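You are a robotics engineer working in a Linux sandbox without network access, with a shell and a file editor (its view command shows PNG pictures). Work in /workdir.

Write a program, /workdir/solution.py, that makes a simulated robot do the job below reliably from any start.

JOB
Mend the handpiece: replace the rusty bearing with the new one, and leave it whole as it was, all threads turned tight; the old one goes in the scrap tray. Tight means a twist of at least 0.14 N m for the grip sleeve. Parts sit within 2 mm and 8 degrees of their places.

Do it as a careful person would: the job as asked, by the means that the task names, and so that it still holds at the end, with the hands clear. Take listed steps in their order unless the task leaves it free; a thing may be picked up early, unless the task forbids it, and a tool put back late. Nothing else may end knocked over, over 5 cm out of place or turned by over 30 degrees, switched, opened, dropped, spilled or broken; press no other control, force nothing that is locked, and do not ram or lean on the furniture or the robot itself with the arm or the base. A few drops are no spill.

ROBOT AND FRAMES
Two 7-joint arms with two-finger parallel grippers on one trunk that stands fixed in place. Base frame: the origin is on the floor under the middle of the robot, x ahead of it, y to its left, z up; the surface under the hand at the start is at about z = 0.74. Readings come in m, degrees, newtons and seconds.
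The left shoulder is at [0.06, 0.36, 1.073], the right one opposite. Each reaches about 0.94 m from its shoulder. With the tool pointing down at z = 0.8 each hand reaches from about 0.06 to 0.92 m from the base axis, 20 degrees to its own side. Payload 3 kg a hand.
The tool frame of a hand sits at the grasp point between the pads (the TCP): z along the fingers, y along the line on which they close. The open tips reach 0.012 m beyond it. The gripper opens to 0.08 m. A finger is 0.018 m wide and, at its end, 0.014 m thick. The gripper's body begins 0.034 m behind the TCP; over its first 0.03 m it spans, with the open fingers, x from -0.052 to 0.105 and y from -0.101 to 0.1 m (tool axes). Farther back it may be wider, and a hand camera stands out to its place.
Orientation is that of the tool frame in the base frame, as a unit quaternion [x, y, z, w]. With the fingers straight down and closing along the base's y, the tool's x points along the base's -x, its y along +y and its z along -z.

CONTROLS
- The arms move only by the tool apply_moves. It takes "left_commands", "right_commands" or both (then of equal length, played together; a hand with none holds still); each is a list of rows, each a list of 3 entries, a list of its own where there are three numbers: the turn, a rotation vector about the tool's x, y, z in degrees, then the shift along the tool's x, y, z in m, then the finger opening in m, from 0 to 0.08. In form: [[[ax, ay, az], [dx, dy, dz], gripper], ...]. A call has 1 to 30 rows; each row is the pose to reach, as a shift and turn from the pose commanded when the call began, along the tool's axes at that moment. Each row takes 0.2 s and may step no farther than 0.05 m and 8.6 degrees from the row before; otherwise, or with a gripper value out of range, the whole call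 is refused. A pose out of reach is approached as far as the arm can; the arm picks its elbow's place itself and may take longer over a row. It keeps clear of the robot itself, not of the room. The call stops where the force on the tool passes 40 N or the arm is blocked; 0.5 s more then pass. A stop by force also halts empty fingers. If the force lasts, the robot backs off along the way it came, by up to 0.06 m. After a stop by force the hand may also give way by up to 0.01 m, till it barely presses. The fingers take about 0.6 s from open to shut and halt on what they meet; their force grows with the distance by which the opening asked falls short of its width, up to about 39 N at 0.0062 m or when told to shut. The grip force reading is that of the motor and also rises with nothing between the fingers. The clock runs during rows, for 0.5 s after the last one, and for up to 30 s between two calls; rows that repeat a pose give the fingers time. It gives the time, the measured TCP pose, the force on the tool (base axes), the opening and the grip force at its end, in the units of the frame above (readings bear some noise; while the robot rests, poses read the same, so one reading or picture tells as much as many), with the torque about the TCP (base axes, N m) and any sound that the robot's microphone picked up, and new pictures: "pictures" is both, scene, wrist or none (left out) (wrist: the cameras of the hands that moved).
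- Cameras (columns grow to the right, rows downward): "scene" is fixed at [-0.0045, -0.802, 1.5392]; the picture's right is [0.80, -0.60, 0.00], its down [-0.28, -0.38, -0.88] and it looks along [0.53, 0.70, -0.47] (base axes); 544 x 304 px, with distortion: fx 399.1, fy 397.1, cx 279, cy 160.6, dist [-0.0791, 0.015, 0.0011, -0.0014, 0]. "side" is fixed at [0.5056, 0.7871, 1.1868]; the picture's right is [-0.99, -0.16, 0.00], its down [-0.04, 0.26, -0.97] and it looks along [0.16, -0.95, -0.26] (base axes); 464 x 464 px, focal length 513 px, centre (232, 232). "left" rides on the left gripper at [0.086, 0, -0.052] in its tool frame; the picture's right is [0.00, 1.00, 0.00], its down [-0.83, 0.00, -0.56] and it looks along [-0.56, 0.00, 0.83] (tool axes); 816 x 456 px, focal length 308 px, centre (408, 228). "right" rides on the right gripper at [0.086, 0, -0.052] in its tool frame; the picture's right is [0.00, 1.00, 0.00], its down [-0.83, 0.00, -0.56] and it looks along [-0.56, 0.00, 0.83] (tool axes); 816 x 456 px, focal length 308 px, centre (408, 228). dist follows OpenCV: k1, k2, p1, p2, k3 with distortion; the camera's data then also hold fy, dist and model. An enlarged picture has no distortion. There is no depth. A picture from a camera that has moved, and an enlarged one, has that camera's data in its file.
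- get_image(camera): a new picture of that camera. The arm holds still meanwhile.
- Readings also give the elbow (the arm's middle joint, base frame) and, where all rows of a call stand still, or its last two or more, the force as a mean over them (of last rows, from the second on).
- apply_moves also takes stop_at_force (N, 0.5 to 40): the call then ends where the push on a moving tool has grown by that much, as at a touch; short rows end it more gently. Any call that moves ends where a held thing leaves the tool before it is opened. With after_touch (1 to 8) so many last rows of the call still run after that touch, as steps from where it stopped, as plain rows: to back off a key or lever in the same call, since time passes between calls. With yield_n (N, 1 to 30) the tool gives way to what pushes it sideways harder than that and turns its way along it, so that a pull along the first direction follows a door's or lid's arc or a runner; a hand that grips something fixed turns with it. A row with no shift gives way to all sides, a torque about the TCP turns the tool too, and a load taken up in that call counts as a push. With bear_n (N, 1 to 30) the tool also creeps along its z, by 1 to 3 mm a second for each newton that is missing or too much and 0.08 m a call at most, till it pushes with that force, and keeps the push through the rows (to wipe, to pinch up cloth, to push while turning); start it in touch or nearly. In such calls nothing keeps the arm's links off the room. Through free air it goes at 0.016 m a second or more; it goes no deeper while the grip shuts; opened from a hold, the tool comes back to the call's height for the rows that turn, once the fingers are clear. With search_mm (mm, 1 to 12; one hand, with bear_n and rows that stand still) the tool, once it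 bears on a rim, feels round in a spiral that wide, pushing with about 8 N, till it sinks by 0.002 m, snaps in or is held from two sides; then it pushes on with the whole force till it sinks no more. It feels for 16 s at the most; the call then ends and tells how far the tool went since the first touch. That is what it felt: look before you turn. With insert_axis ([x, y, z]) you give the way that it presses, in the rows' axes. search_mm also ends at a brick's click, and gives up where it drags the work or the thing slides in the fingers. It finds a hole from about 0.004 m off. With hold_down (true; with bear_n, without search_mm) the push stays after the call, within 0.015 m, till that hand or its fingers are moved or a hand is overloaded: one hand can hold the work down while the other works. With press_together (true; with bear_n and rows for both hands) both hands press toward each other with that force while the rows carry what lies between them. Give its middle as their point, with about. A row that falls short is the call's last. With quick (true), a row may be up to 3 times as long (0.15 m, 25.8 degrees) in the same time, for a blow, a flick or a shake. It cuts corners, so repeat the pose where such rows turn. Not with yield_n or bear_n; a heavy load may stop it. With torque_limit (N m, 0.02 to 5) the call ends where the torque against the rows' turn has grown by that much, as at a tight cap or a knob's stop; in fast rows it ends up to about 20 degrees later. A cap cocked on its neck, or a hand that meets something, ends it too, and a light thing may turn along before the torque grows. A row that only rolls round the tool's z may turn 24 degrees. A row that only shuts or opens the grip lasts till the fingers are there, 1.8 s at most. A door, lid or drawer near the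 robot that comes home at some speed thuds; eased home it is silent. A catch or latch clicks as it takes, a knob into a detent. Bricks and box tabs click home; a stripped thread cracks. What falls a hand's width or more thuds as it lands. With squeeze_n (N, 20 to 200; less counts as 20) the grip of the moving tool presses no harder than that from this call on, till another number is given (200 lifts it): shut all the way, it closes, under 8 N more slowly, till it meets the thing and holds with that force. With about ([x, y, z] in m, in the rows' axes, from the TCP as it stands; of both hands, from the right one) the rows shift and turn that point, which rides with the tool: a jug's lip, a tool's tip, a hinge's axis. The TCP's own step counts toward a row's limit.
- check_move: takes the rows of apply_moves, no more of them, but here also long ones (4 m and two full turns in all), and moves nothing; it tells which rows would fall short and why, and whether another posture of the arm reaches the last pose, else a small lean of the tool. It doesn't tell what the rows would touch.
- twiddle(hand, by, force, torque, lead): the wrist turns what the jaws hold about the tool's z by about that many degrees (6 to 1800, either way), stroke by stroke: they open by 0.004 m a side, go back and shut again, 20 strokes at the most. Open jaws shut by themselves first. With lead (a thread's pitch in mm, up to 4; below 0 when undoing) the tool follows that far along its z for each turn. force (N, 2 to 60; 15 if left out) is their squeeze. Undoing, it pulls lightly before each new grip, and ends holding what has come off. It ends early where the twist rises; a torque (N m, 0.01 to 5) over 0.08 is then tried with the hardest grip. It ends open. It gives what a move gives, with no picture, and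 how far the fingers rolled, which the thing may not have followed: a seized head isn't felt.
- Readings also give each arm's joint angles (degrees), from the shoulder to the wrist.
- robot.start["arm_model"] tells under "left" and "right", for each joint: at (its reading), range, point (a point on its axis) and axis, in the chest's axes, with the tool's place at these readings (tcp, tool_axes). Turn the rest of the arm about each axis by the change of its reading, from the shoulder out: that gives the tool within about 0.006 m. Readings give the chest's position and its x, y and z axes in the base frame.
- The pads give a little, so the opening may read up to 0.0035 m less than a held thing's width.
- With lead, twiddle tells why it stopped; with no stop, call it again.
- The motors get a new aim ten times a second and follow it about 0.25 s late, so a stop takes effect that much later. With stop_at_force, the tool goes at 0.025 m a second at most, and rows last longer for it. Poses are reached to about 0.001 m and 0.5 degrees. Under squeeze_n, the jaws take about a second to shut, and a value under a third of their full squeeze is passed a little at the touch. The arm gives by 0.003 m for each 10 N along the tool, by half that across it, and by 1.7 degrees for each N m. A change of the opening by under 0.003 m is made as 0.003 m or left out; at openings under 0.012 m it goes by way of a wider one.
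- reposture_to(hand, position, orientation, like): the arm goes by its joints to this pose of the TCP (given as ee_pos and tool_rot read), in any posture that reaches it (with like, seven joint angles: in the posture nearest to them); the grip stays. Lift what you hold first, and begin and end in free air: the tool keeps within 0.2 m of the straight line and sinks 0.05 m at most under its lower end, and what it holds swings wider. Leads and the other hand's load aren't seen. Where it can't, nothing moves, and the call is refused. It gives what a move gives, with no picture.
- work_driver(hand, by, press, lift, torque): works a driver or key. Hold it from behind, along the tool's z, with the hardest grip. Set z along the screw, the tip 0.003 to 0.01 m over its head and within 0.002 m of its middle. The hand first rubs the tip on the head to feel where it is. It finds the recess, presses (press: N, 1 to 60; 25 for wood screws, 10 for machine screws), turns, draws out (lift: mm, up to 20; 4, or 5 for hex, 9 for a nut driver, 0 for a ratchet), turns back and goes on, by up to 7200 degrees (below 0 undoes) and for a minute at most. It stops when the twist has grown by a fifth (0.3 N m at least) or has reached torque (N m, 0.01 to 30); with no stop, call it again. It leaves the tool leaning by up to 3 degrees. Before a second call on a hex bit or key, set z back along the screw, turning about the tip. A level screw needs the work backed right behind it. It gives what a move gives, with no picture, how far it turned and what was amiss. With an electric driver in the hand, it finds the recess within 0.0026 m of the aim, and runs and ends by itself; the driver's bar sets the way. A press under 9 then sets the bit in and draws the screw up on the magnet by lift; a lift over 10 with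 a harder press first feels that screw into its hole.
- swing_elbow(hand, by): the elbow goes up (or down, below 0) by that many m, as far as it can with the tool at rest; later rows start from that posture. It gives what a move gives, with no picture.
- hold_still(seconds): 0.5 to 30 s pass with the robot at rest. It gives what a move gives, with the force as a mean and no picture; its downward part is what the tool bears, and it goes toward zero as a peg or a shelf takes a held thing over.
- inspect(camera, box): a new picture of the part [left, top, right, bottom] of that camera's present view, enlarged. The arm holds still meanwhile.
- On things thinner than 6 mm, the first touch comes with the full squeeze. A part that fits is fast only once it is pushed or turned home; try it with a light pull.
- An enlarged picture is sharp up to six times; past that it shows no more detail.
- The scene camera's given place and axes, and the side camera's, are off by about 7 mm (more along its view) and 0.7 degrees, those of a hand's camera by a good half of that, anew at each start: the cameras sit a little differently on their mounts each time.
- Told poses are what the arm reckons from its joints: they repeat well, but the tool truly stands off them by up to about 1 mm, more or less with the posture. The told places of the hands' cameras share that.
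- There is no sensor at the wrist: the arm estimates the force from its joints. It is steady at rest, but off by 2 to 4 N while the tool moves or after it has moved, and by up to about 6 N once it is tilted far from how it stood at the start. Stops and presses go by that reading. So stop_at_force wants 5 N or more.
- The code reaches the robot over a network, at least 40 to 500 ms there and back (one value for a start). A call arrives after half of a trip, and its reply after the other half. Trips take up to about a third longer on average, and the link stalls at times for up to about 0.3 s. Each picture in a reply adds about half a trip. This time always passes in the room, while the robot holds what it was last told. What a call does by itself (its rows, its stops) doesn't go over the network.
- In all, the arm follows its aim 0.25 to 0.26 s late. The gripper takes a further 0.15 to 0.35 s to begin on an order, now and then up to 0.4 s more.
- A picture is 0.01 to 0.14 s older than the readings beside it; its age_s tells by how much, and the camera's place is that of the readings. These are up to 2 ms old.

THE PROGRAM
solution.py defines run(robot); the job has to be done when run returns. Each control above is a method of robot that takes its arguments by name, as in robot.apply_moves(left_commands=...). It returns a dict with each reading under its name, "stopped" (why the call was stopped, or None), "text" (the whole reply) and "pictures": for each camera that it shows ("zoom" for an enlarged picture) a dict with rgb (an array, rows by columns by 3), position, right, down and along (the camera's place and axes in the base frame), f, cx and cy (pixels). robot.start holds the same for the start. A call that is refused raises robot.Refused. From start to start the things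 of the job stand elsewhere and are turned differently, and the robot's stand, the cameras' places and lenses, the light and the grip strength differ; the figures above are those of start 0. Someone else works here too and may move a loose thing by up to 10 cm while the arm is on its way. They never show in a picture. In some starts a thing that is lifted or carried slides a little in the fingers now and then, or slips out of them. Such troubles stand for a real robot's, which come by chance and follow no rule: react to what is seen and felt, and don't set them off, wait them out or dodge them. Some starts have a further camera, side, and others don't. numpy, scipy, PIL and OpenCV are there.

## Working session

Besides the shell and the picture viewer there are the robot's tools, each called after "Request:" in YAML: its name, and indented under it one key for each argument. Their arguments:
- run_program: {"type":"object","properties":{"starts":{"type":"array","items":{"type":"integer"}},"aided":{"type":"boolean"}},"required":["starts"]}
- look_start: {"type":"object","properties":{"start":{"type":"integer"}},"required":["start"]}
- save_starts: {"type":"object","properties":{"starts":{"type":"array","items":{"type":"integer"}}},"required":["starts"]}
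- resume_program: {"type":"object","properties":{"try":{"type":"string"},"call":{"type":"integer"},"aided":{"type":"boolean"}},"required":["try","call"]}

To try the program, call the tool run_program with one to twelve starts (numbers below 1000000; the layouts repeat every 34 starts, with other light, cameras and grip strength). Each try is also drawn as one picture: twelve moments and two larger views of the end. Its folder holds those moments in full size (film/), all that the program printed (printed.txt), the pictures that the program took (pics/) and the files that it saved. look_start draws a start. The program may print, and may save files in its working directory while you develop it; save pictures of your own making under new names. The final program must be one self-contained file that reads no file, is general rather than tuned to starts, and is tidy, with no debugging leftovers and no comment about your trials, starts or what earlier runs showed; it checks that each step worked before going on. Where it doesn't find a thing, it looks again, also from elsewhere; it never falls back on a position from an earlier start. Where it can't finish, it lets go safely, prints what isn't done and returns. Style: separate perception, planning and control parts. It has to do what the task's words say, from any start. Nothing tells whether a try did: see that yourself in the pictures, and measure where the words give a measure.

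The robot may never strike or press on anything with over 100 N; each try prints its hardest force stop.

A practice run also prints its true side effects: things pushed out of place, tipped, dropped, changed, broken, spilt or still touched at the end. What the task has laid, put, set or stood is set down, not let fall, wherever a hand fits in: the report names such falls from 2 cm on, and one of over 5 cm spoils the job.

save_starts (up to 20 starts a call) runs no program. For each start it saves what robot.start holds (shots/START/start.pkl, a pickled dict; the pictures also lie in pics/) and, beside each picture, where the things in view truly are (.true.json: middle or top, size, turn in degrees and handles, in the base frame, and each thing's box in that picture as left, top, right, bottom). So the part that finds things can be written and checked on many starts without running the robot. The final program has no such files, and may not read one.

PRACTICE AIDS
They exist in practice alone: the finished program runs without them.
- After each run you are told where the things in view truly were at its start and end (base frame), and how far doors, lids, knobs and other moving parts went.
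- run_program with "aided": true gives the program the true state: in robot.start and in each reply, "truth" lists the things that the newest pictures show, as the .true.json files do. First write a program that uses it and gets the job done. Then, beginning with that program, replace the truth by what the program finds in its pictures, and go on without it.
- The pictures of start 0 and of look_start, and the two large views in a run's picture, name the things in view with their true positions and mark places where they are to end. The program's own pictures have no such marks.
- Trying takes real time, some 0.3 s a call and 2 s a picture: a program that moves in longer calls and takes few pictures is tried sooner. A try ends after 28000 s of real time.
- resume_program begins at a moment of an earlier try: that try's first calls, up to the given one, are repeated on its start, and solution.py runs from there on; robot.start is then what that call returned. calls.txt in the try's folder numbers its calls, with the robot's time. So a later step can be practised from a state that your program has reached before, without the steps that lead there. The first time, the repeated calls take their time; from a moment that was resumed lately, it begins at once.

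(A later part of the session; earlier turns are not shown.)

```bash
cd /workdir; cat dev/src/20_fit.py dev/src/28_locate.py
```

```text
# ======================================================================================
# Perception: fitting shapes to the edges in a picture
# ======================================================================================

class View:
    """A picture, the pose of its camera, and the outlines of what stands in front of the scene."""

    def __init__(self, picture, mount_error=Pose(np.zeros(3))):
        self.rgb = np.asarray(picture['rgb'], np.float32)
        axes = np.column_stack([picture['right'], picture['down'], picture['along']])
        self.told = Pose(np.asarray(picture['position'], float), Rotation.from_matrix(axes).as_matrix())
        self.camera = self.told @ mount_error
        self.tool = self.told @ CAMERA_MOUNT.inverse()
        self.table_tint = np.zeros(3)
        self.f = float(picture['f'])
        self.centre = np.array([picture['cx'], picture['cy']], float) - 0.5
        self.blind = np.zeros(self.rgb.shape[:2], np.uint8)

    def project(self, points):
        local = self.camera.local(points)
        return self.centre + self.f * local[..., :2] / np.maximum(local[..., 2:], 1e-3)

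    def on_level(self, pixels, z):
        """Where the rays through the pixels meet a horizontal plane."""
        slopes = (np.asarray(pixels, float) - self.centre) / self.f
        rays = np.concatenate([slopes, np.ones_like(slopes[..., :1])], -1) @ self.camera.R.T
        return self.camera.p + rays * (z - self.camera.p[2]) / np.minimum(rays[..., 2:], -1e-3)

    def pixels_per_metre(self, point):
        return self.f / max(self.camera.local(point)[2], 0.02)

    def cover(self, corners):
        """Mark the outline of a convex body as hiding what lies behind it."""
        hull = cv2.convexHull(np.clip(self.project(corners), -9999, 9999).astype(np.int32))
        cv2.fillConvexPoly(self.blind, hull, 1)

    def shows(self, pixels, border=3):
        height, width = self.blind.shape
        u, v = np.moveaxis(np.rint(pixels).astype(int), -1, 0)
        inside = (u >= border) & (u < width - border) & (v >= border) & (v < height - border)
        return inside & (self.blind[v.clip(0, height - 1), u.clip(0, width - 1)] == 0)

    @cached_property
    def without_gleams(self):
        """The same view with all dark things in one flat shade."""
        view = copy(self)
        view.rgb = np.maximum(self.rgb, 0.62 * np.percentile(self.rgb, 70))
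        for name in ('smooth', 'edges'):
            vars(view).pop(name, None)
        return view

    @cached_property
    def smooth(self):
        return cv2.GaussianBlur(self.rgb, (0, 0), 0.8)

    def colours(self, points):
        pixels = self.project(points)
        return sample(self.smooth, pixels[self.shows(pixels)][None])[0] if self.shows(pixels).any() else np.zeros((0, 3))

    @cached_property
    def edges(self):
        """Edge strength and doubled edge angle as a vector field, and the grain of the picture."""
        image = cv2.GaussianBlur(self.rgb, (0, 0), 1.3)
        gu, gv = (cv2.Sobel(image, cv2.CV_32F, *order, scale=1 / 8) for order in ((1, 0), (0, 1)))
        vectors = np.dstack([(gu * gu - gv * gv).sum(2), 2 * (gu * gv).sum(2)])
        power = np.linalg.norm(vectors, axis=2)
        strength = np.sqrt(power)
        grain = max(float(np.percentile(strength, 40)), 0.25)
        ridge = np.clip(strength - cv2.GaussianBlur(strength, (0, 0), 2.5) * 0.8, 0, None)
        vectors *= (ridge / (ridge + 2.5 * grain) / (power + 1e-6) * (self.blind == 0))[..., None]
        return vectors.astype(np.float32), grain


def sample(image, pixels):
    """Interpolated values of an image at a two-dimensional array of pixels."""
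    return cv2.remap(image, np.asarray(pixels, np.float32), None, cv2.INTER_LINEAR, borderMode=cv2.BORDER_CONSTANT)


def projected_outline(shape, pose, view):
    """Points on the visible edges of a shape, their pixels, and the edge normals in the picture."""
    points, tangents = shape.outline(pose.local(view.camera.p))
    points, tangents = pose.place(points), tangents @ pose.R.T
    pixels = view.project(points)
    along = unit(view.project(points + 1e-4 * tangents) - pixels)
    return points, pixels, np.column_stack([-along[:, 1], along[:, 0]])


def search_shape(shape, view, pose, offsets, step, keep=3):
    """The shifts of a pose, out of a lattice of the given step, where its edges match best, with their scores."""
    points, _, normals = projected_outline(shape, pose, view)
    thinned = slice(None, None, max(1, len(points) // 140))
    points, normals = points[thinned], normals[thinned]
    wanted = np.column_stack([normals[:, 0] ** 2 - normals[:, 1] ** 2, 2 * normals[:, 0] * normals[:, 1]])
    blur = max(0.45 * step * view.pixels_per_metre(pose.p), 0.6)
    vectors = cv2.GaussianBlur(view.edges[0], (0, 0), blur)
    scores = np.concatenate([(sample(vectors, view.project(points + chunk[:, None])) * wanted).sum(2).mean(1)
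                             for chunk in np.array_split(offsets, 1 + len(offsets) // 4000)])
    best = []
    while len(best) < keep and np.isfinite(scores.max()):
        offset = offsets[scores.argmax()]
        best.append((scores.max(), pose.shifted(offset)))
        scores[np.linalg.norm(offsets - offset, axis=1) < 3.1 * step] = -np.inf
    return best


def match_edges(view, pixels, normals, reach):
    """For each point: how far along its normal the likeliest edge lies, and how distinct it is."""
    steps = span(reach + 1.5, 0.5)
    lines = pixels[:, None] + steps[:, None] * normals[:, None]
    along = np.column_stack([normals[:, 1], -normals[:, 0]])[:, None]
    profile = sum(sample(view.smooth, lines + shift * along) for shift in (-1.5, 0, 1.5)) / 3
    slope = np.linalg.norm(profile[:, 3:] - profile[:, :-3], axis=2) / 1.5
    steps = (steps[3:] + steps[:-3]) / 2
    peaks = (slope[:, 1:-1] > slope[:, :-2]) & (slope[:, 1:-1] >= slope[:, 2:])
    distinct = np.clip(slope[:, 1:-1] - 1.5 * view.edges[1], 0, None)
    distinct = distinct / (distinct + 3 * view.edges[1]) * peaks
    best = (distinct * np.exp(-0.5 * (steps[1:-1] / (0.8 * reach)) ** 2)).argmax(1)
    rows = np.arange(len(pixels))
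    before, peak, after = (slope[rows, best + k] for k in range(3))
    fraction = np.clip(0.5 * (before - after) / np.minimum(before - 2 * peak + after, -1e-6), -0.5, 0.5)
    return steps[best + 1] + 0.5 * fraction, distinct[rows, best]


@dataclass
class Fit:
    pose: Pose
    support: float      # share of the shape's visible edges that the pictures bear out
    seen: float         # share of the shape's edges that lie in the pictures


def refine_shape(shape, views, pose, shift_sd, turn_sd, basis=np.eye(3), reach=6.0):
    """Slide a shape onto the edges.  The spreads, along the basis, say how freely it may move.

    The shape may also spin about its axis, and seem a little larger or smaller than it is.
    """
    spread = np.maximum([*shift_sd, *np.radians([*turn_sd, shape.spin_sd]), shape.size_sd], 1e-7)
    moved, support, seen = np.zeros(8), 0.0, 0.0
    for radius in [max(reach * share, 1.5) for share in (1, 0.8, 0.6, 0.45, 0.3, 0.3, 0.25)]:
        pivot, pivots = pose.place(shape.middle), np.vstack([basis.T, pose.axis])
        slopes, gaps, weights, total = [], [], [], 0
        for view in views:
            points, pixels, normals = projected_outline(shape, pose, view)
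            total += len(points)
            shown = view.shows(pixels)
            if not shown.any():
                continue
            points, pixels, normals = points[shown], pixels[shown], normals[shown]
            gap, weight = match_edges(view, pixels, normals, radius)
            motions = [*basis.T, *(np.cross(axis, points - pivot) for axis in pivots), points - pivot]
            slopes.append(np.column_stack([((view.project(points + 1e-5 * motion) - pixels) * normals).sum(1) / 1e-5
                                           for motion in motions]))
            gaps.append(gap)
            weights.append(weight)
        if sum(map(len, gaps)) < 12:
            return Fit(pose, 0.0, 0.0)
        slope, gap, weight = np.vstack(slopes) * spread, np.concatenate(gaps), np.concatenate(weights)
        step = np.zeros(8)
        for _ in range(4):
            trust = 0.25 * weight / (1 + ((gap - slope @ step) / (0.4 * radius)) ** 2) ** 2
            step = np.linalg.solve(slope.T @ (slope * trust[:, None]) + np.eye(8), slope.T @ (trust * gap) - moved)
        moved[:7] += step[:7]
        support = float(np.mean(np.minimum(1.6 * weight, 1) * np.exp(-0.5 * (gap - slope @ step) ** 2)))
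        seen = len(gap) / total
        step = step * spread
        pose = pose.swung(turned(np.degrees(step[3:7] @ pivots)), pivot).shifted(basis @ step[:3])
    return Fit(pose, support, seen)


def locate_shape(shape, view, guesses, offsets, step, shift_sd, turn_sd=(0, 0, 0), basis=np.eye(3), keep=5):
    """Search round each guess, refine the best matches, and return the best fit."""
    if isinstance(shape, CoilShape):
        view = view.without_gleams
    spun = [Pose(guess.p, guess.R @ turned(spin * UP)) for guess in guesses for spin in shape.spins]
    matches = sorted((match for pose in spun for match in search_shape(shape, view, pose, offsets, step)),
                     key=lambda match: -match[0])
    reach = float(np.clip(1.2 * step * view.pixels_per_metre(guesses[0].p), 3, 14))
    fits = [refine_shape(shape, [view], pose, shift_sd, turn_sd, basis, reach) for _, pose in matches[:keep]]
    return max(fits, key=lambda fit: fit.support * min(1.0, 0.5 + fit.seen))


# ======================================================================================
# Perception: finding the parts
# ======================================================================================

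def measure_mount(picture, opening):
    """How a hand's camera sits off its told place, judged by the fingers, and how well they were seen."""
    view = View(picture)
    offsets = lattice(span(0.008, 0.0007), span(0.008, 0.0007), span(0.012, 0.001)) @ view.told.R.T
    fit = locate_shape(finger_shape(opening), view, [view.tool], offsets, 0.0007, [0.003] * 3, [0.2] * 3)
    return CAMERA_MOUNT.inverse() @ fit.pose.inverse() @ view.told, fit.support


def locate_on_level(shape, view, guess, reach, lean=0.0):
    """A shape that stands at a known height, within some reach of a guess."""
    step = max(0.4 * MM, reach / 30)
    offsets = lattice(span(reach, step), span(reach, step), [0])
    return locate_shape(shape, view, [guess], offsets, step, [0.003, 0.003, 0.0002], [lean, lean, 0])


def locate_on_axis(shape, view, axis, lowest, highest):
    """A shape that sits on the spindle with its foot between two heights."""
    offsets = lattice(span(0.0004, 0.0004), span(0.0004, 0.0004), np.arange(lowest, highest, 0.0004))
    return locate_shape(shape, view, [Pose(at_height(axis, 0)).raised(lowest)], offsets - lowest * UP, 0.0004,
                        [0.0001, 0.0001, 0.003], [1, 1, 0])


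@dataclass(frozen=True)
class Hold:
    """How a part sits in the fingers: its foot in the tool frame, and the hand's tilt that sets it upright."""
    part: Part
    foot: np.ndarray
    tilt: float

    @property
    def pose(self):
        return Pose(self.foot, turned([0, -self.tilt, 0]) @ np.diag([1.0, -1, -1]))


def locate_in_fingers(view, expected):
    """Fit a held part, which may have slid or tipped.  Returns the hold and its support."""
    shape, pose, tool = expected.part.shape, view.tool @ expected.pose, view.tool
    frame = np.column_stack([np.cross(tool.R[:, 1], pose.axis), tool.R[:, 1], pose.axis])
    fine = span(0.0004, 0.0004)
    fit = locate_shape(shape, view, [pose], lattice([0], fine, span(0.0016, 0.0004)) @ frame.T, 0.0004,
                       [0.0002, 0.0003, 0.001], [0.5, 1.5, 0], frame)
    if fit.support < 0.6:
        guesses = [pose.swung(turned(tool.R[:, 1] * turn), tool.place([0, 0, 0.006])) for turn in range(-42, 43, 6)]
        offsets = lattice(span(0.0015, 0.0005), fine, np.arange(-0.014, 0.005, 0.0005)) @ frame.T
        other = locate_shape(shape, view, guesses, offsets, 0.0005, [0.001, 0.0003, 0.001], [0.5, 3, 0], frame, 10)
        fit = other if other.support > fit.support + 0.12 else fit
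    held = tool.inverse() @ fit.pose
    return Hold(expected.part, held.p, float(np.degrees(np.arctan2(held.axis[0], -held.axis[2])))), fit.support


def locate_holes(view, block):
    """Pose of the block, made exact by the rims of its holes."""
    guesses = [block.swung(turned(UP * turn), block.p) for turn in (-6, -3, 0, 3, 6)]
    offsets = lattice(span(0.007, 0.0005), span(0.007, 0.0005), [0])
    return locate_shape(HOLES, view, guesses, offsets, 0.0005, [0.002, 0.002, 0], [0, 0, 3])
```

```bash
cd /workdir; cat dev/src/25_table.py dev/src/40_plan.py
```

```text
# ======================================================================================
# Perception: telling the things on the table by their colours
# ======================================================================================

def tint_of(rgb):
    """Logarithms of red over green, of blue over green, and of green."""
    red, green, blue = np.moveaxis(np.log(rgb + 6.0), -1, 0)
    return np.stack([red - green, blue - green, green], -1)


def table_tint(view):
    """The tint of the table, which fills most of the space before the robot."""
    colours = view.colours(lattice(np.arange(0.5, 0.86, 0.01), span(0.35, 0.01), [TABLE_Z]))
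    return np.median(tint_of(colours if len(colours) else view.rgb.reshape(-1, 3)), 0)


# The tests take tints from which the table's tint has been subtracted.
def is_table(red, blue, light):
    return (abs(red) < 0.07) & (blue > -0.2) & (blue < 0.09) & (light > -0.9)


def is_blue(red, blue, light):
    return (blue > 0.14) & (blue - red > 0.15)


def is_red(red, blue, light):
    return (red > 0.5) & (blue > -0.1)


def is_wood(red, blue, light):
    return (red > 0.13) & (blue < -0.13) & (light > -0.9)


def is_paper(red, blue, light):
    return (red > 0.09) & (blue > -0.08) & (light > -0.3)


@dataclass
class Patch:
    """The rectangle round a connected area; its long side lies along the x axis of its pose."""
    pose: Pose
    length: float
    width: float
    table_around: float


class TopView:
    """Pictures laid onto a horizontal plane, one layer for each."""

    def __init__(self, views, centre, reach, cell, z=TABLE_Z):
        steps = span(reach, cell)
        self.cell = cell
        self.points = (at_height(centre, z) + lattice(steps, steps, [0])).reshape(len(steps), len(steps), 3)
        pixels = [view.project(self.points) for view in views]
        self.shown = np.array([view.shows(where) for view, where in zip(views, pixels)])
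        self.tints = np.array([tint_of(sample(view.smooth, where)) - view.table_tint
                               for view, where in zip(views, pixels)])
        self.table = self.anywhere(is_table)

    def anywhere(self, test):
        return (test(*np.moveaxis(self.tints, -1, 0)) & self.shown).any(0)

    def disc(self, radius):
        size = 2 * max(1, int(round(radius / self.cell))) + 1
        return cv2.getStructuringElement(cv2.MORPH_ELLIPSE, (size, size))

    def patches(self, mask, gap):
        """The connected areas of a mask, with narrow gaps bridged."""
        labels, count = ndimage.label(cv2.morphologyEx(mask.astype(np.uint8), cv2.MORPH_CLOSE, self.disc(gap)))
        patches = []
        for label in np.nonzero(np.bincount(labels.ravel())[1:] >= 4)[0] + 1:
            area = labels == label
            centre, sides, angle = cv2.minAreaRect((self.points[area][:, :2] / MM).astype(np.float32))
            inner, outer = (cv2.dilate(area.astype(np.uint8), self.disc(radius)) for radius in (0.006, 0.016))
            ring = (outer > inner) & self.shown.any(0)
            pose = Pose(at_height(np.array(centre) * MM, TABLE_Z), turned(UP * (angle + 90 * (sides[1] > sides[0]))))
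            patches.append(Patch(pose, max(sides) * MM + self.cell, min(sides) * MM + self.cell,
                                 float(self.table[ring].mean()) if ring.any() else 0.0))
        return patches


def find_rectangle(views, centre, reach, test, size):
    """Pose of the flat-topped thing of a given colour and size that stands on the table, or None."""
    length, width, height = size
    top = TopView(views, centre, reach, 2 * MM, TABLE_Z + 0.8 * height)
    rated = [(abs(np.log(patch.length / length)) + abs(np.log(patch.width / width)) + 1 - patch.table_around, patch)
             for patch in top.patches(top.anywhere(test) & ~top.table, 3 * MM) if patch.table_around > 0.35]
    misfit, patch = min(rated, key=lambda pair: pair[0], default=(np.inf, None))
    return patch.pose if misfit < 1.1 else None


def find_card(views, centre):
    """Pose of the front edge of the card's foot, with x pointing into the card, or None."""
    top = TopView(views, centre, 0.5, 4 * MM)
    paper = (top.anywhere(is_paper) & ~top.table).astype(np.float32)
    table = top.table.astype(np.float32)
    half = CARD_SIZE[0] / 2
    behind = lattice([0.004, 0.008], span(half - 0.005, 0.012), [0])
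    before = np.vstack([lattice([-0.004, -0.008], span(half - 0.005, 0.012), [0]),
                        lattice([0.002], [-half - 0.02, -half - 0.012, half + 0.012, half + 0.02] * 5, [0])])
    border = (cv2.dilate(table, top.disc(top.cell)) * paper > 0) & (np.linalg.norm(top.points - centre, axis=2) < 0.35)
    feet = top.points[border]
    best, pose = 0.62, None
    for angle in np.arange(0, 360, 1.5):
        rotation = turned(UP * angle)
        facing = feet[(feet - centre) @ rotation[:, 0] > 0.05]
        if len(facing):
            scores = np.prod([sample(layer, (facing[:, None] + probes @ rotation.T - top.points[0, 0])[..., 1::-1]
                                     / top.cell).mean(1) for layer, probes in ((paper, behind), (table, before))], 0)
            if scores.max() > best:
                best, pose = scores.max(), Pose(facing[scores.argmax()], rotation)
    return pose


def find_small_things(views, centre, reach):
    """Places where something small stands out from the table, the nearest to the centre first."""
    top = TopView(views, centre, reach, 1.5 * MM, TABLE_Z + 0.003)
    odd = []
    for tints, shown in zip(top.tints, top.shown):
        coarse = ndimage.median_filter(tints[::4, ::4], (9, 9, 1))
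        contrast = abs(tints - cv2.resize(coarse, tints.shape[1::-1])) / (0.06, 0.07, 0.3)
        odd.append((contrast.max(2) > 1) | ~is_table(*np.moveaxis(tints, -1, 0)) | ~shown)
    patches = top.patches(np.all(odd, 0) & top.shown.any(0), 2 * MM)
    places = [patch.pose.p for patch in patches if 0.005 < patch.length < 0.08 and patch.table_around > 0.55]
    return sorted(places, key=lambda place: norm(place - centre))


# ======================================================================================
# Planning
# ======================================================================================

TRAVEL_Z = 0.965
AMPLE_CLEARANCE = 0.015
LEAST_CLEARANCE = 0.002


@dataclass(frozen=True)
class Stance:
    """A pose of the tool: the heading of its camera side, and the tilt of the fingers toward that side."""
    p: np.ndarray
    azimuth: float
    tilt: float = 0.0

    @cached_property
    def pose(self):
        return Pose(self.p, turned(UP * self.azimuth) @ np.diag([1.0, -1, -1]) @ turned([0, self.tilt, 0]))

    def at_height(self, z):
        return replace(self, p=at_height(self.p, z))

    def raised(self, height):
        return self.at_height(self.p[2] + height)

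    def bringing(self, tool_point, place):
        """The same orientation, with a point that rides on the tool brought to a place."""
        return replace(self, p=place - self.pose.R @ tool_point)

    def swung(self, angle, axis):
        return Stance(axis + turned(UP * angle) @ (self.p - axis), self.azimuth + angle, self.tilt)

    def toward(self, other, share):
        return Stance(self.p + share * (other.p - self.p), self.azimuth + share * (other.azimuth - self.azimuth),
                      self.tilt + share * (other.tilt - self.tilt))


def steps_between(start, end, speed):
    """Evenly paced stances that lead from one stance to another within the limits of a row."""
    turn = np.hypot(end.azimuth - start.azimuth, end.tilt - start.tilt)
    count = int(np.ceil(max(norm(end.p - start.p) / speed, turn / 7.5, 1)))
    return [start.toward(end, step / count) for step in range(1, count + 1)]


class Limb:
    """What an arm can reach, and where its links then are."""
    UPPER_ARM, FOREARM, STRETCH = 0.327, 0.393, 0.708

    def __init__(self, side, start):
        model = start['arm_model'][side]
        self.shoulder = np.array(start['chest position']) + np.array(model['point'][1]) @ np.array(start['chest axes'])
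        self.sign = 1 if side == 'left' else -1
        self.roll_range = model['range'][6]

    def azimuth_at(self, point, roll):
        """The hand's azimuth over a point, for an angle of the arm's last joint."""
        return heading(point - self.shoulder) + 180 + self.sign * roll

    def azimuths(self, point, spare=0.0):
        low, high = self.roll_range
        return [self.azimuth_at(point, roll) for roll in np.arange(low + 14 + spare, high - 13 - spare, 10)]

    def wrist(self, pose):
        flange = pose.p - 0.207 * pose.axis
        outward = flange - self.shoulder
        return flange - 0.088 * unit(outward - pose.axis * (outward @ pose.axis))

    def reaches(self, stance):
        return norm(self.wrist(stance.pose) - self.shoulder) < self.STRETCH

    def links(self, pose):
        """Middles of spheres that cover the wrist and the forearm, with the elbow up."""
        wrist = self.wrist(pose)
        inward, distance = unit(self.shoulder - wrist), norm(self.shoulder - wrist)
        along = (self.FOREARM ** 2 - self.UPPER_ARM ** 2 + distance ** 2) / (2 * distance)
        rise = np.sqrt(max(self.FOREARM ** 2 - along ** 2, 0))
        forearm = along * inward + rise * unit(UP - inward * inward[2])
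        return np.vstack([pose.p - np.outer([0.16, 0.22], pose.axis), wrist + np.outer(np.linspace(0, 1, 7), forearm)])


def hand_boxes(opening):
    """Lower and upper corners, in the tool frame, of the fingertips, fingers, palm, its back, and the camera."""
    tips, fingers = opening / 2 + 0.0145, opening / 2 + 0.028
    return np.array([[(-0.009, -tips, -0.006), (0.009, tips, 0.012)],
                     [(-0.010, -fingers, -0.034), (0.010, fingers, -0.006)],
                     [(-0.022, -0.104, -0.125), (0.033, 0.104, -0.034)],
                     [(-0.054, -0.025, -0.085), (-0.022, 0.025, -0.044)],
                     [(0.033, -0.028, -0.105), (0.114, 0.028, -0.048)]])


def clearance(limb, stance, opening, obstacles):
    """The least distance from the hand and forearm to a cloud of points, and from the hand's body to the table."""
    pose, boxes = stance.pose, hand_boxes(opening)
    middles, halves = boxes.mean(1), (boxes[:, 1] - boxes[:, 0]) / 2
    beyond = abs(pose.local(obstacles)[:, None] - middles) - halves
    to_hand = (np.linalg.norm(np.maximum(beyond, 0), axis=2) + np.minimum(beyond.max(2), 0)).min()
    to_links = np.linalg.norm(obstacles[:, None] - limb.links(pose), axis=2).min() - 0.078
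    to_table = (pose.place(middles)[2:, 2] - halves[2:] @ abs(pose.R[2])).min() - TABLE_Z
    return min(to_hand, to_links, to_table)


def box_points(pose, size, hollow=False):
    length, width, height = size
    points = lattice(np.linspace(-length / 2, length / 2, 13), np.linspace(-width / 2, width / 2, 11),
                     np.linspace(height, 0, int(height / 0.02) + 1, endpoint=False))
    on_rim = (abs(points[:, :2]) > np.array([length, width]) / 2 - MM).any(1)
    return pose.place(points[on_rim] if hollow else points)


def column_points(pose, radius, length):
    ring = np.array([radius * towards(angle) for angle in range(0, 360, 45)])
    return pose.place((ring[:, None] + np.outer(np.linspace(0, length, int(length / 0.012) + 2), UP)).reshape(-1, 3))


@dataclass
class Bench:
    """What is known of the things on the table."""
    plate: Pose
    card: Pose
    tray: Pose
    block: Pose
    floor_plan: TopView
    loose: dict = field(default_factory=dict)       # the pose of each part that is off the handpiece

    def obstacles(self, without=None, handpiece=True):
        clouds = [box_points(self.plate, PLATE_SIZE), box_points(self.plate, (0.056, 0.056, 0.046), hollow=True),
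                  box_points(self.tray, TRAY_SIZE, hollow=True), box_points(self.block, BLOCK_SIZE)]
        if handpiece:
            clouds.append(column_points(self.plate, SLEEVE.shape.radius, HANDPIECE_TOP - TABLE_Z))
        if self.card is not None:
            sheet = lattice([0], span(CARD_SIZE[0] / 2 + 0.006, 0.018), np.linspace(0, CARD_SIZE[2], 20))
            clouds.append(self.card.place(sheet + np.outer(sheet[:, 2], [np.tan(np.radians(CARD_LEAN)), 0, 0])))
        clouds += [column_points(pose, part.shape.radius, part.shape.length)
                   for part, pose in self.loose.items() if part is not without]
        return np.vstack(clouds)

    def free_spots(self, part, near):
        """Bare places for a part that leave room to work at the other things, the nearest first."""
        plan = self.floor_plan
        bare = cv2.erode(plan.table.astype(np.uint8), plan.disc(0.035))[::5, ::5] > 0
        spots = plan.points[::5, ::5][bare]
        room = 0.045 + 1.5 * part.shape.length
        keep_off = [(self.plate.p, 0.09), (self.tray.p, room + 0.05), (self.block.p, room + 0.02)]
        keep_off += [(pose.p, room if other is NEW_BEARING else 0.05) for other, pose in self.loose.items()
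                     if other is not part]
        for place, distance in keep_off:
            spots = spots[np.linalg.norm((spots - place)[:, :2], axis=1) > distance]
        return spots[np.linalg.norm(spots - near, axis=1).argsort()]


def choose_stance(limb, candidates, opening, obstacles, sweep=lambda stance: [stance]):
    """The first candidate with ample room, else the one with the most; None if none will do.

    `sweep` gives the stances that the hand will pass through when it works from a candidate.
    """
    best, most = None, LEAST_CLEARANCE
    for stance in candidates:
        if all(limb.reaches(passed) for passed in sweep(stance)):
            room = min(clearance(limb, passed, opening, obstacles) for passed in sweep(stance))
            if room >= AMPLE_CLEARANCE:
                return stance
            if room > most + MM:
                best, most = stance, room
    return best


def stances_over(limb, place, tilts, liked_azimuth, spare_roll=0.0):
    """Stances with the TCP at a place: by the order of the tilts, then by nearness to an azimuth."""
    azimuths = sorted(limb.azimuths(place, spare_roll), key=lambda azimuth: abs(azimuth - liked_azimuth))
    return [Stance(place, azimuth, tilt) for tilt in tilts for azimuth in azimuths]


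def tip_edge(tilt):
    """The lowest edge of the fingertips, in the tool frame."""
    return np.array([-0.009 * np.sign(tilt), 0, 0.012])


def above_surface(stance, z):
    """The stance, raised as far as its fingertips need to stay off a surface."""
    return stance.raised(max(0.0, z + 0.001 - stance.pose.place(tip_edge(stance.tilt))[2]))
```

```bash
cd /workdir; cat dev/src/50_control.py; cat dev/debug.py
```

```text
# ======================================================================================
# Control
# ======================================================================================

class Trouble(Exception):
    """A step did not work."""


class Arm:
    """One arm with its gripper and camera."""
    GIVE = 0.00055      # how far the hand yields upright for each newton

    def __init__(self, robot, side):
        self.robot, self.side = robot, side
        self.limb = Limb(side, robot.start)
        self.read(robot.start)
        self.trust_reading()
        self.opening = min(self.width, 0.08)
        self.hold = None
        self.mount_error, self.mount_support = measure_mount(robot.start['pictures'][side], self.width)
        self.table_tint = table_tint(View(robot.start['pictures'][side], self.mount_error))

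    # Readings

    def read(self, reply):
        self.pose = Pose(np.array(reply[f'{self.side}_ee_pos']),
                         Rotation.from_quat(reply[f'{self.side}_tool_rot']).as_matrix())
        self.width = reply[f'{self.side}_width']
        self.roll = reply[f'{self.side}_joint angles'][6]
        self.stopped = reply['stopped']
        self.sounds = ' '.join(line for line in reply['text'].splitlines() if line.startswith('heard'))
        self.fell_short = 'out of reach' in reply['text']

    def trust_reading(self):
        """Rows count from the pose last commanded, which is not told; take the measured pose for it."""
        self.aim, self.aim_doubt, self.turn_doubt = self.pose, 1.0, 1.0

    @property
    def stance(self):
        by_joint = self.limb.azimuth_at(self.aim.p, self.roll)
        azimuth = by_joint + wrapped(heading(self.aim.R[:, 1]) + 90 - by_joint)
        tilt = np.degrees(np.arctan2(self.aim.R[2, 0], -self.aim.R[2, 2]))
        return Stance(self.aim.p, azimuth, float(tilt))

    @property
    def lag(self):
        """How far the hand stands above its aim."""
        return self.pose.p[2] - self.aim.p[2]

    def grips(self, part):
        return self.opening == 0 and -0.0036 < self.width - part.width < 0.001

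    # Pictures

    def view_of(self, picture):
        view = View(picture, self.mount_error)
        view.table_tint = self.table_tint
        for block in FINGER_BLOCKS:
            for corners in on_both_fingers(block, self.width):
                view.cover(view.tool.place(corners))
        return view

    def look(self):
        return self.view_of(self.robot.get_image(camera=self.side)['pictures'][self.side])

    def zoom(self, point, size):
        """An enlarged picture that shows a field of the given size round a point."""
        whole = self.robot.start['pictures'][self.side]
        frame = np.array(np.shape(whole['rgb'])[1::-1], float)
        local = (self.pose @ CAMERA_MOUNT).local(point)
        scale = whole['f'] / max(local[2], 0.02)
        half = frame / 2 * np.clip(scale * size / frame[1], 1 / 6, 0.95)
        middle = np.clip(scale * local[:2] + (whole['cx'], whole['cy']), half, frame - half)
        box = [int(round(edge)) for edge in (*(middle - half), *(middle + half))]
        return self.view_of(self.robot.inspect(camera=self.side, box=box)['pictures']['zoom'])

    def check_mount(self):
        """Measure the camera's place again, against the present background, unless it is sure already."""
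        if self.mount_support < 0.8 and self.opening > 0:
            picture = self.robot.get_image(camera=self.side)['pictures'][self.side]
            error, support = measure_mount(picture, self.width)
            if support > self.mount_support:
                self.mount_error, self.mount_support = error, support

    # Motion

    def play(self, stances, free=True):
        """Send stances as rows.  After a move through free air the reading mends the reckoned aim."""
        for first in range(0, len(stances), 30):
            poses = [stance.pose for stance in stances[first:first + 30]]
            steps = [self.aim.inverse() @ pose for pose in poses]
            rows = [[turn_of(step.R).tolist(), step.p.tolist(), self.opening] for step in steps]
            self.read(self.robot.apply_moves(**{f'{self.side}_commands': rows}))
            if self.stopped or self.fell_short:
                self.trust_reading()
                if self.stopped:
                    raise Trouble(f'the {self.side} hand was stopped: {self.stopped}')
                return
            self.aim = poses[-1]
            self.aim_doubt += (norm(steps[-1].p) / 0.1) ** 2 * (self.turn_doubt + 0.05) + 0.02
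            self.turn_doubt += 0.02
            if free:
                self.aim_doubt /= self.aim_doubt + 1
                self.turn_doubt /= self.turn_doubt + 1
                self.aim = Pose(self.aim.p + self.aim_doubt * (self.pose.p - self.aim.p),
                                self.aim.R @ turned(self.turn_doubt * turn_of(self.aim.R.T @ self.pose.R)))

    def move(self, *stances, speed=0.03, free=True):
        path = [self.stance]
        for stance in stances:
            path += steps_between(path[-1], stance, speed)
        self.play(path[1:], free)

    def travel(self, goal):
        """Go up, across and down to a stance."""
        here = self.stance
        if norm((goal.p - here.p)[:2]) < 0.004 and np.hypot(goal.azimuth - here.azimuth, goal.tilt - here.tilt) < 3:
            self.move(goal)
        else:
            height = max(TRAVEL_Z, goal.p[2])
            self.move(here.at_height(max(height, here.p[2])), goal.at_height(height), goal)
        if norm(self.pose.p - goal.p) > 0.006:
            self.move(goal)
        if norm(self.pose.p - goal.p) > 0.006:
            raise Trouble(f'the {self.side} hand cannot reach {goal.p.round(3)}')

    def settle(self, goal, tolerance=0.0003):
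        """Come to a stance exactly; small wiggles get the joints over their friction."""
        self.travel(goal)
        for wiggle in range(6):
            error = goal.p - self.pose.p
            if norm(error[:2]) < tolerance and abs(error[2]) < 0.0006:
                return
            self.play([replace(goal, p=goal.p + MM * (towards(137 * wiggle) + 2 * UP)), goal, goal])

    def set_jaws(self, opening):
        """Open to a width, or shut with the whole force if it is 0."""
        if opening != self.opening:
            self.opening = opening
            self.play([self.stance] * 4, free=False)

    def feel_down(self, stance, force, step=0.0015, until_sound=False):
        """Go down in short steps till the hand is at a stance (True) or bears with a force (False)."""
        while self.pose.p[2] > stance.p[2] + 0.0005:
            if self.lag > force * self.GIVE:
                return False
            self.play([stance.at_height(self.aim.p[2] - step)] * 2, free=False)
            if until_sound and self.sounds:
                break
        return True

    def relax(self):
        """Stop pushing or pulling."""
        self.move(self.stance.at_height(self.pose.p[2]), speed=0.004, free=False)

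    def wring(self, stance, axis, swing, end_z, pitch):
        """Turn to and fro about the spindle while the aim moves to a height, by `pitch` for each degree turned.

        The turning uses up most of the friction of a tight fit, so the part does not slide in the fingers.
        """
        quarter = np.linspace(0, swing, int(np.ceil(swing / 8)) + 1)
        angles = np.concatenate([quarter[1:], quarter[-2::-1], -quarter[1:], -quarter[-2::-1]])
        start_z = self.aim.p[2]
        angles = np.tile(angles, int(np.ceil(abs(end_z - start_z) / (4 * swing * pitch))))
        heights = np.linspace(start_z, end_z, len(angles) + 1)[1:]
        self.play([stance.swung(angle, axis).at_height(z) for angle, z in zip(angles, heights)], free=False)

    def twiddle(self, **options):
        """Turn a thread stroke by stroke.  Returns why the turning stopped, or None."""
        self.read(self.robot.twiddle(hand=self.side, force=30, **options))
        self.trust_reading()
        self.opening = 0.0 if self.width < SLEEVE.width + 0.001 else min(self.width, 0.08)
        return self.stopped


# ---- development tracing ----
import functools, traceback
np.set_printoptions(precision=4, suppress=True, linewidth=200)
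class _D: t = 0; truth = {}; n = 0; job = None; depth = 0; calls = 0
_KEY = {'bur': 'grinding bur', 'nose cone': 'nose cone', 'grip sleeve': 'grip sleeve', 'front bearing': 'red', 'spring': 'prel', 'spacer': 'brass', 'rusty bearing': 'rusty', 'new bearing': 'bearing'}
def _tr(part):
    for k, t in _D.truth.items():
        if k.startswith(_KEY[part.name]): return t
def _log(*a): print('%6.1f c%d' % (_D.t, _D.calls) + ' ' * _D.depth, *a)
class _Spy:
    def __init__(s, r): s._r = r; s.start = r.start; s.Refused = r.Refused
    def __getattr__(s, k):
        f = getattr(s._r, k)
        def g(**kw):
            r = f(**kw); _D.t = r.get('time_s', _D.t); _D.calls += 1
            if r.get('truth'): _D.truth = {t['name']: t for t in r['truth'] if 'centre' in t}
            x = [l[:150] for l in r['text'].split('\n') if l.startswith(('heard', 'stopped', 'fingers rolled')) or 'out of reach' in l]
            if x or r.get('stopped'): _log('  !', x or r['stopped'][:150])
            return r
        return g
def _trace(cls, name, post=None, quiet=False):
    f = getattr(cls, name)
    @functools.wraps(f)
    def g(s, *a, **k):
        nm = ' '.join(x.name for x in a if isinstance(x, Part))
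        if not quiet: _log('>', name, nm)
        _D.depth += 1
        try: r = f(s, *a, **k)
        except Trouble as e:
            if not getattr(e, 'told', 0): _log('TROUBLE in', name, ':', str(e)[:160]); e.told = 1
            raise
        finally: _D.depth -= 1
        if post: _log(' ', name, nm, post(s, r, *a))
        return r
    setattr(cls, name, g)
def _overlay(view, shape, pose, tag):
    im = ((view.rgb / 255) ** 0.7 * 255).astype(np.uint8)[:, :, ::-1].copy()
    _, px, _ = projected_outline(shape, pose, view)
    for (u, v), ok in zip(px, view.shows(px)):
        if abs(u) < 5000 and abs(v) < 5000: cv2.circle(im, (int(round(u * 16)), int(round(v * 16))), 16, (0, 255, 255) if ok else (255, 0, 255), -1, cv2.LINE_AA, 4)
    im = im[::-1, ::-1].copy(); cv2.putText(im, tag, (190, 22), 0, 0.7, (0, 0, 255), 2)
    _D.n += 1; cv2.imwrite('o%03d.jpg' % _D.n, im)
    import pickle
    pickle.dump(dict(png=cv2.imencode('.png', view.rgb.astype(np.uint8))[1], blind=cv2.imencode('.png', view.blind)[1], told=(view.told.p, view.told.R), camera=(view.camera.p, view.camera.R), f=view.f, centre=view.centre, tint=view.table_tint, truth=_D.truth, pose=(pose.p, pose.R)), open('o%03d.pkl' % _D.n, 'wb'))
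_ls = locate_shape
def locate_shape(shape, view, *a, **k):
    fit = _ls(shape, view, *a, **k)
    parts = [p for p in (BUR, CONE, SLEEVE, FRONT_BEARING, SPRING, SPACER, RUSTY_BEARING, NEW_BEARING) if p.shape is shape or (p is BUR and shape is SUNK_BUR)]
    nm = parts[0].name if parts else 'wire'; c = fit.pose.place(shape.middle); e = ''
    ts = [t for t in map(_tr, parts) if t]
    if ts:
        t = min(ts, key=lambda t: norm(c - t['centre'])); e = 'err %s tilt %s' % (((c - t['centre']) * 1e3).round(1), t['tilt'])
    _overlay(view, shape, fit.pose, 'c%d %s %.2f' % (_D.calls, nm, fit.support))
    _log('   fit o%03d %s sup %.2f seen %.2f at %s lean %.1f %s' % (_D.n, nm, fit.support, fit.seen, fit.pose.p, angle_between(fit.pose.axis, UP), e))
    return fit
_st = lambda a: 'p %s lag %.1f w %.4f' % (a.pose.p, a.lag * 1e3, a.width)
for _n in ('survey', 'remove', 'refit', 'take_off', 'put_on', 'set_down', 'pick_up', 'stow_bur', 'fetch_bur', 'scrap', 'press_bearing_home', 'search', 'find_again'):
    if hasattr(Job, _n): _trace(Job, _n)
_trace(Job, 'check_hold', lambda s, r: 'foot %s tilt %.1f' % ((r.foot * 1e3).round(1), r.tilt), True)
_trace(Job, 'find_axis', lambda s, r: '%s mount %s %.2f' % (s.axis, s.arm.mount_error.p, s.arm.mount_support), True)
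_trace(Job, 'grip', lambda s, r, *a: _st(s.arm) + ' q7 %.0f tilt %.0f' % (s.arm.roll, a[1].tilt), True)
_trace(Job, 'is_seated', lambda s, r, p: r, True)
_trace(Arm, 'feel_down', lambda s, r, *a: '%s to %.4f %s' % (r, a[0].p[2], _st(s)), True)
_trace(Arm, 'wring', lambda s, r, *a: _st(s), True)
_run = run
def run(robot):
    try: _run(_Spy(robot))
    except Exception: print(traceback.format_exc())
    _log('END')
```

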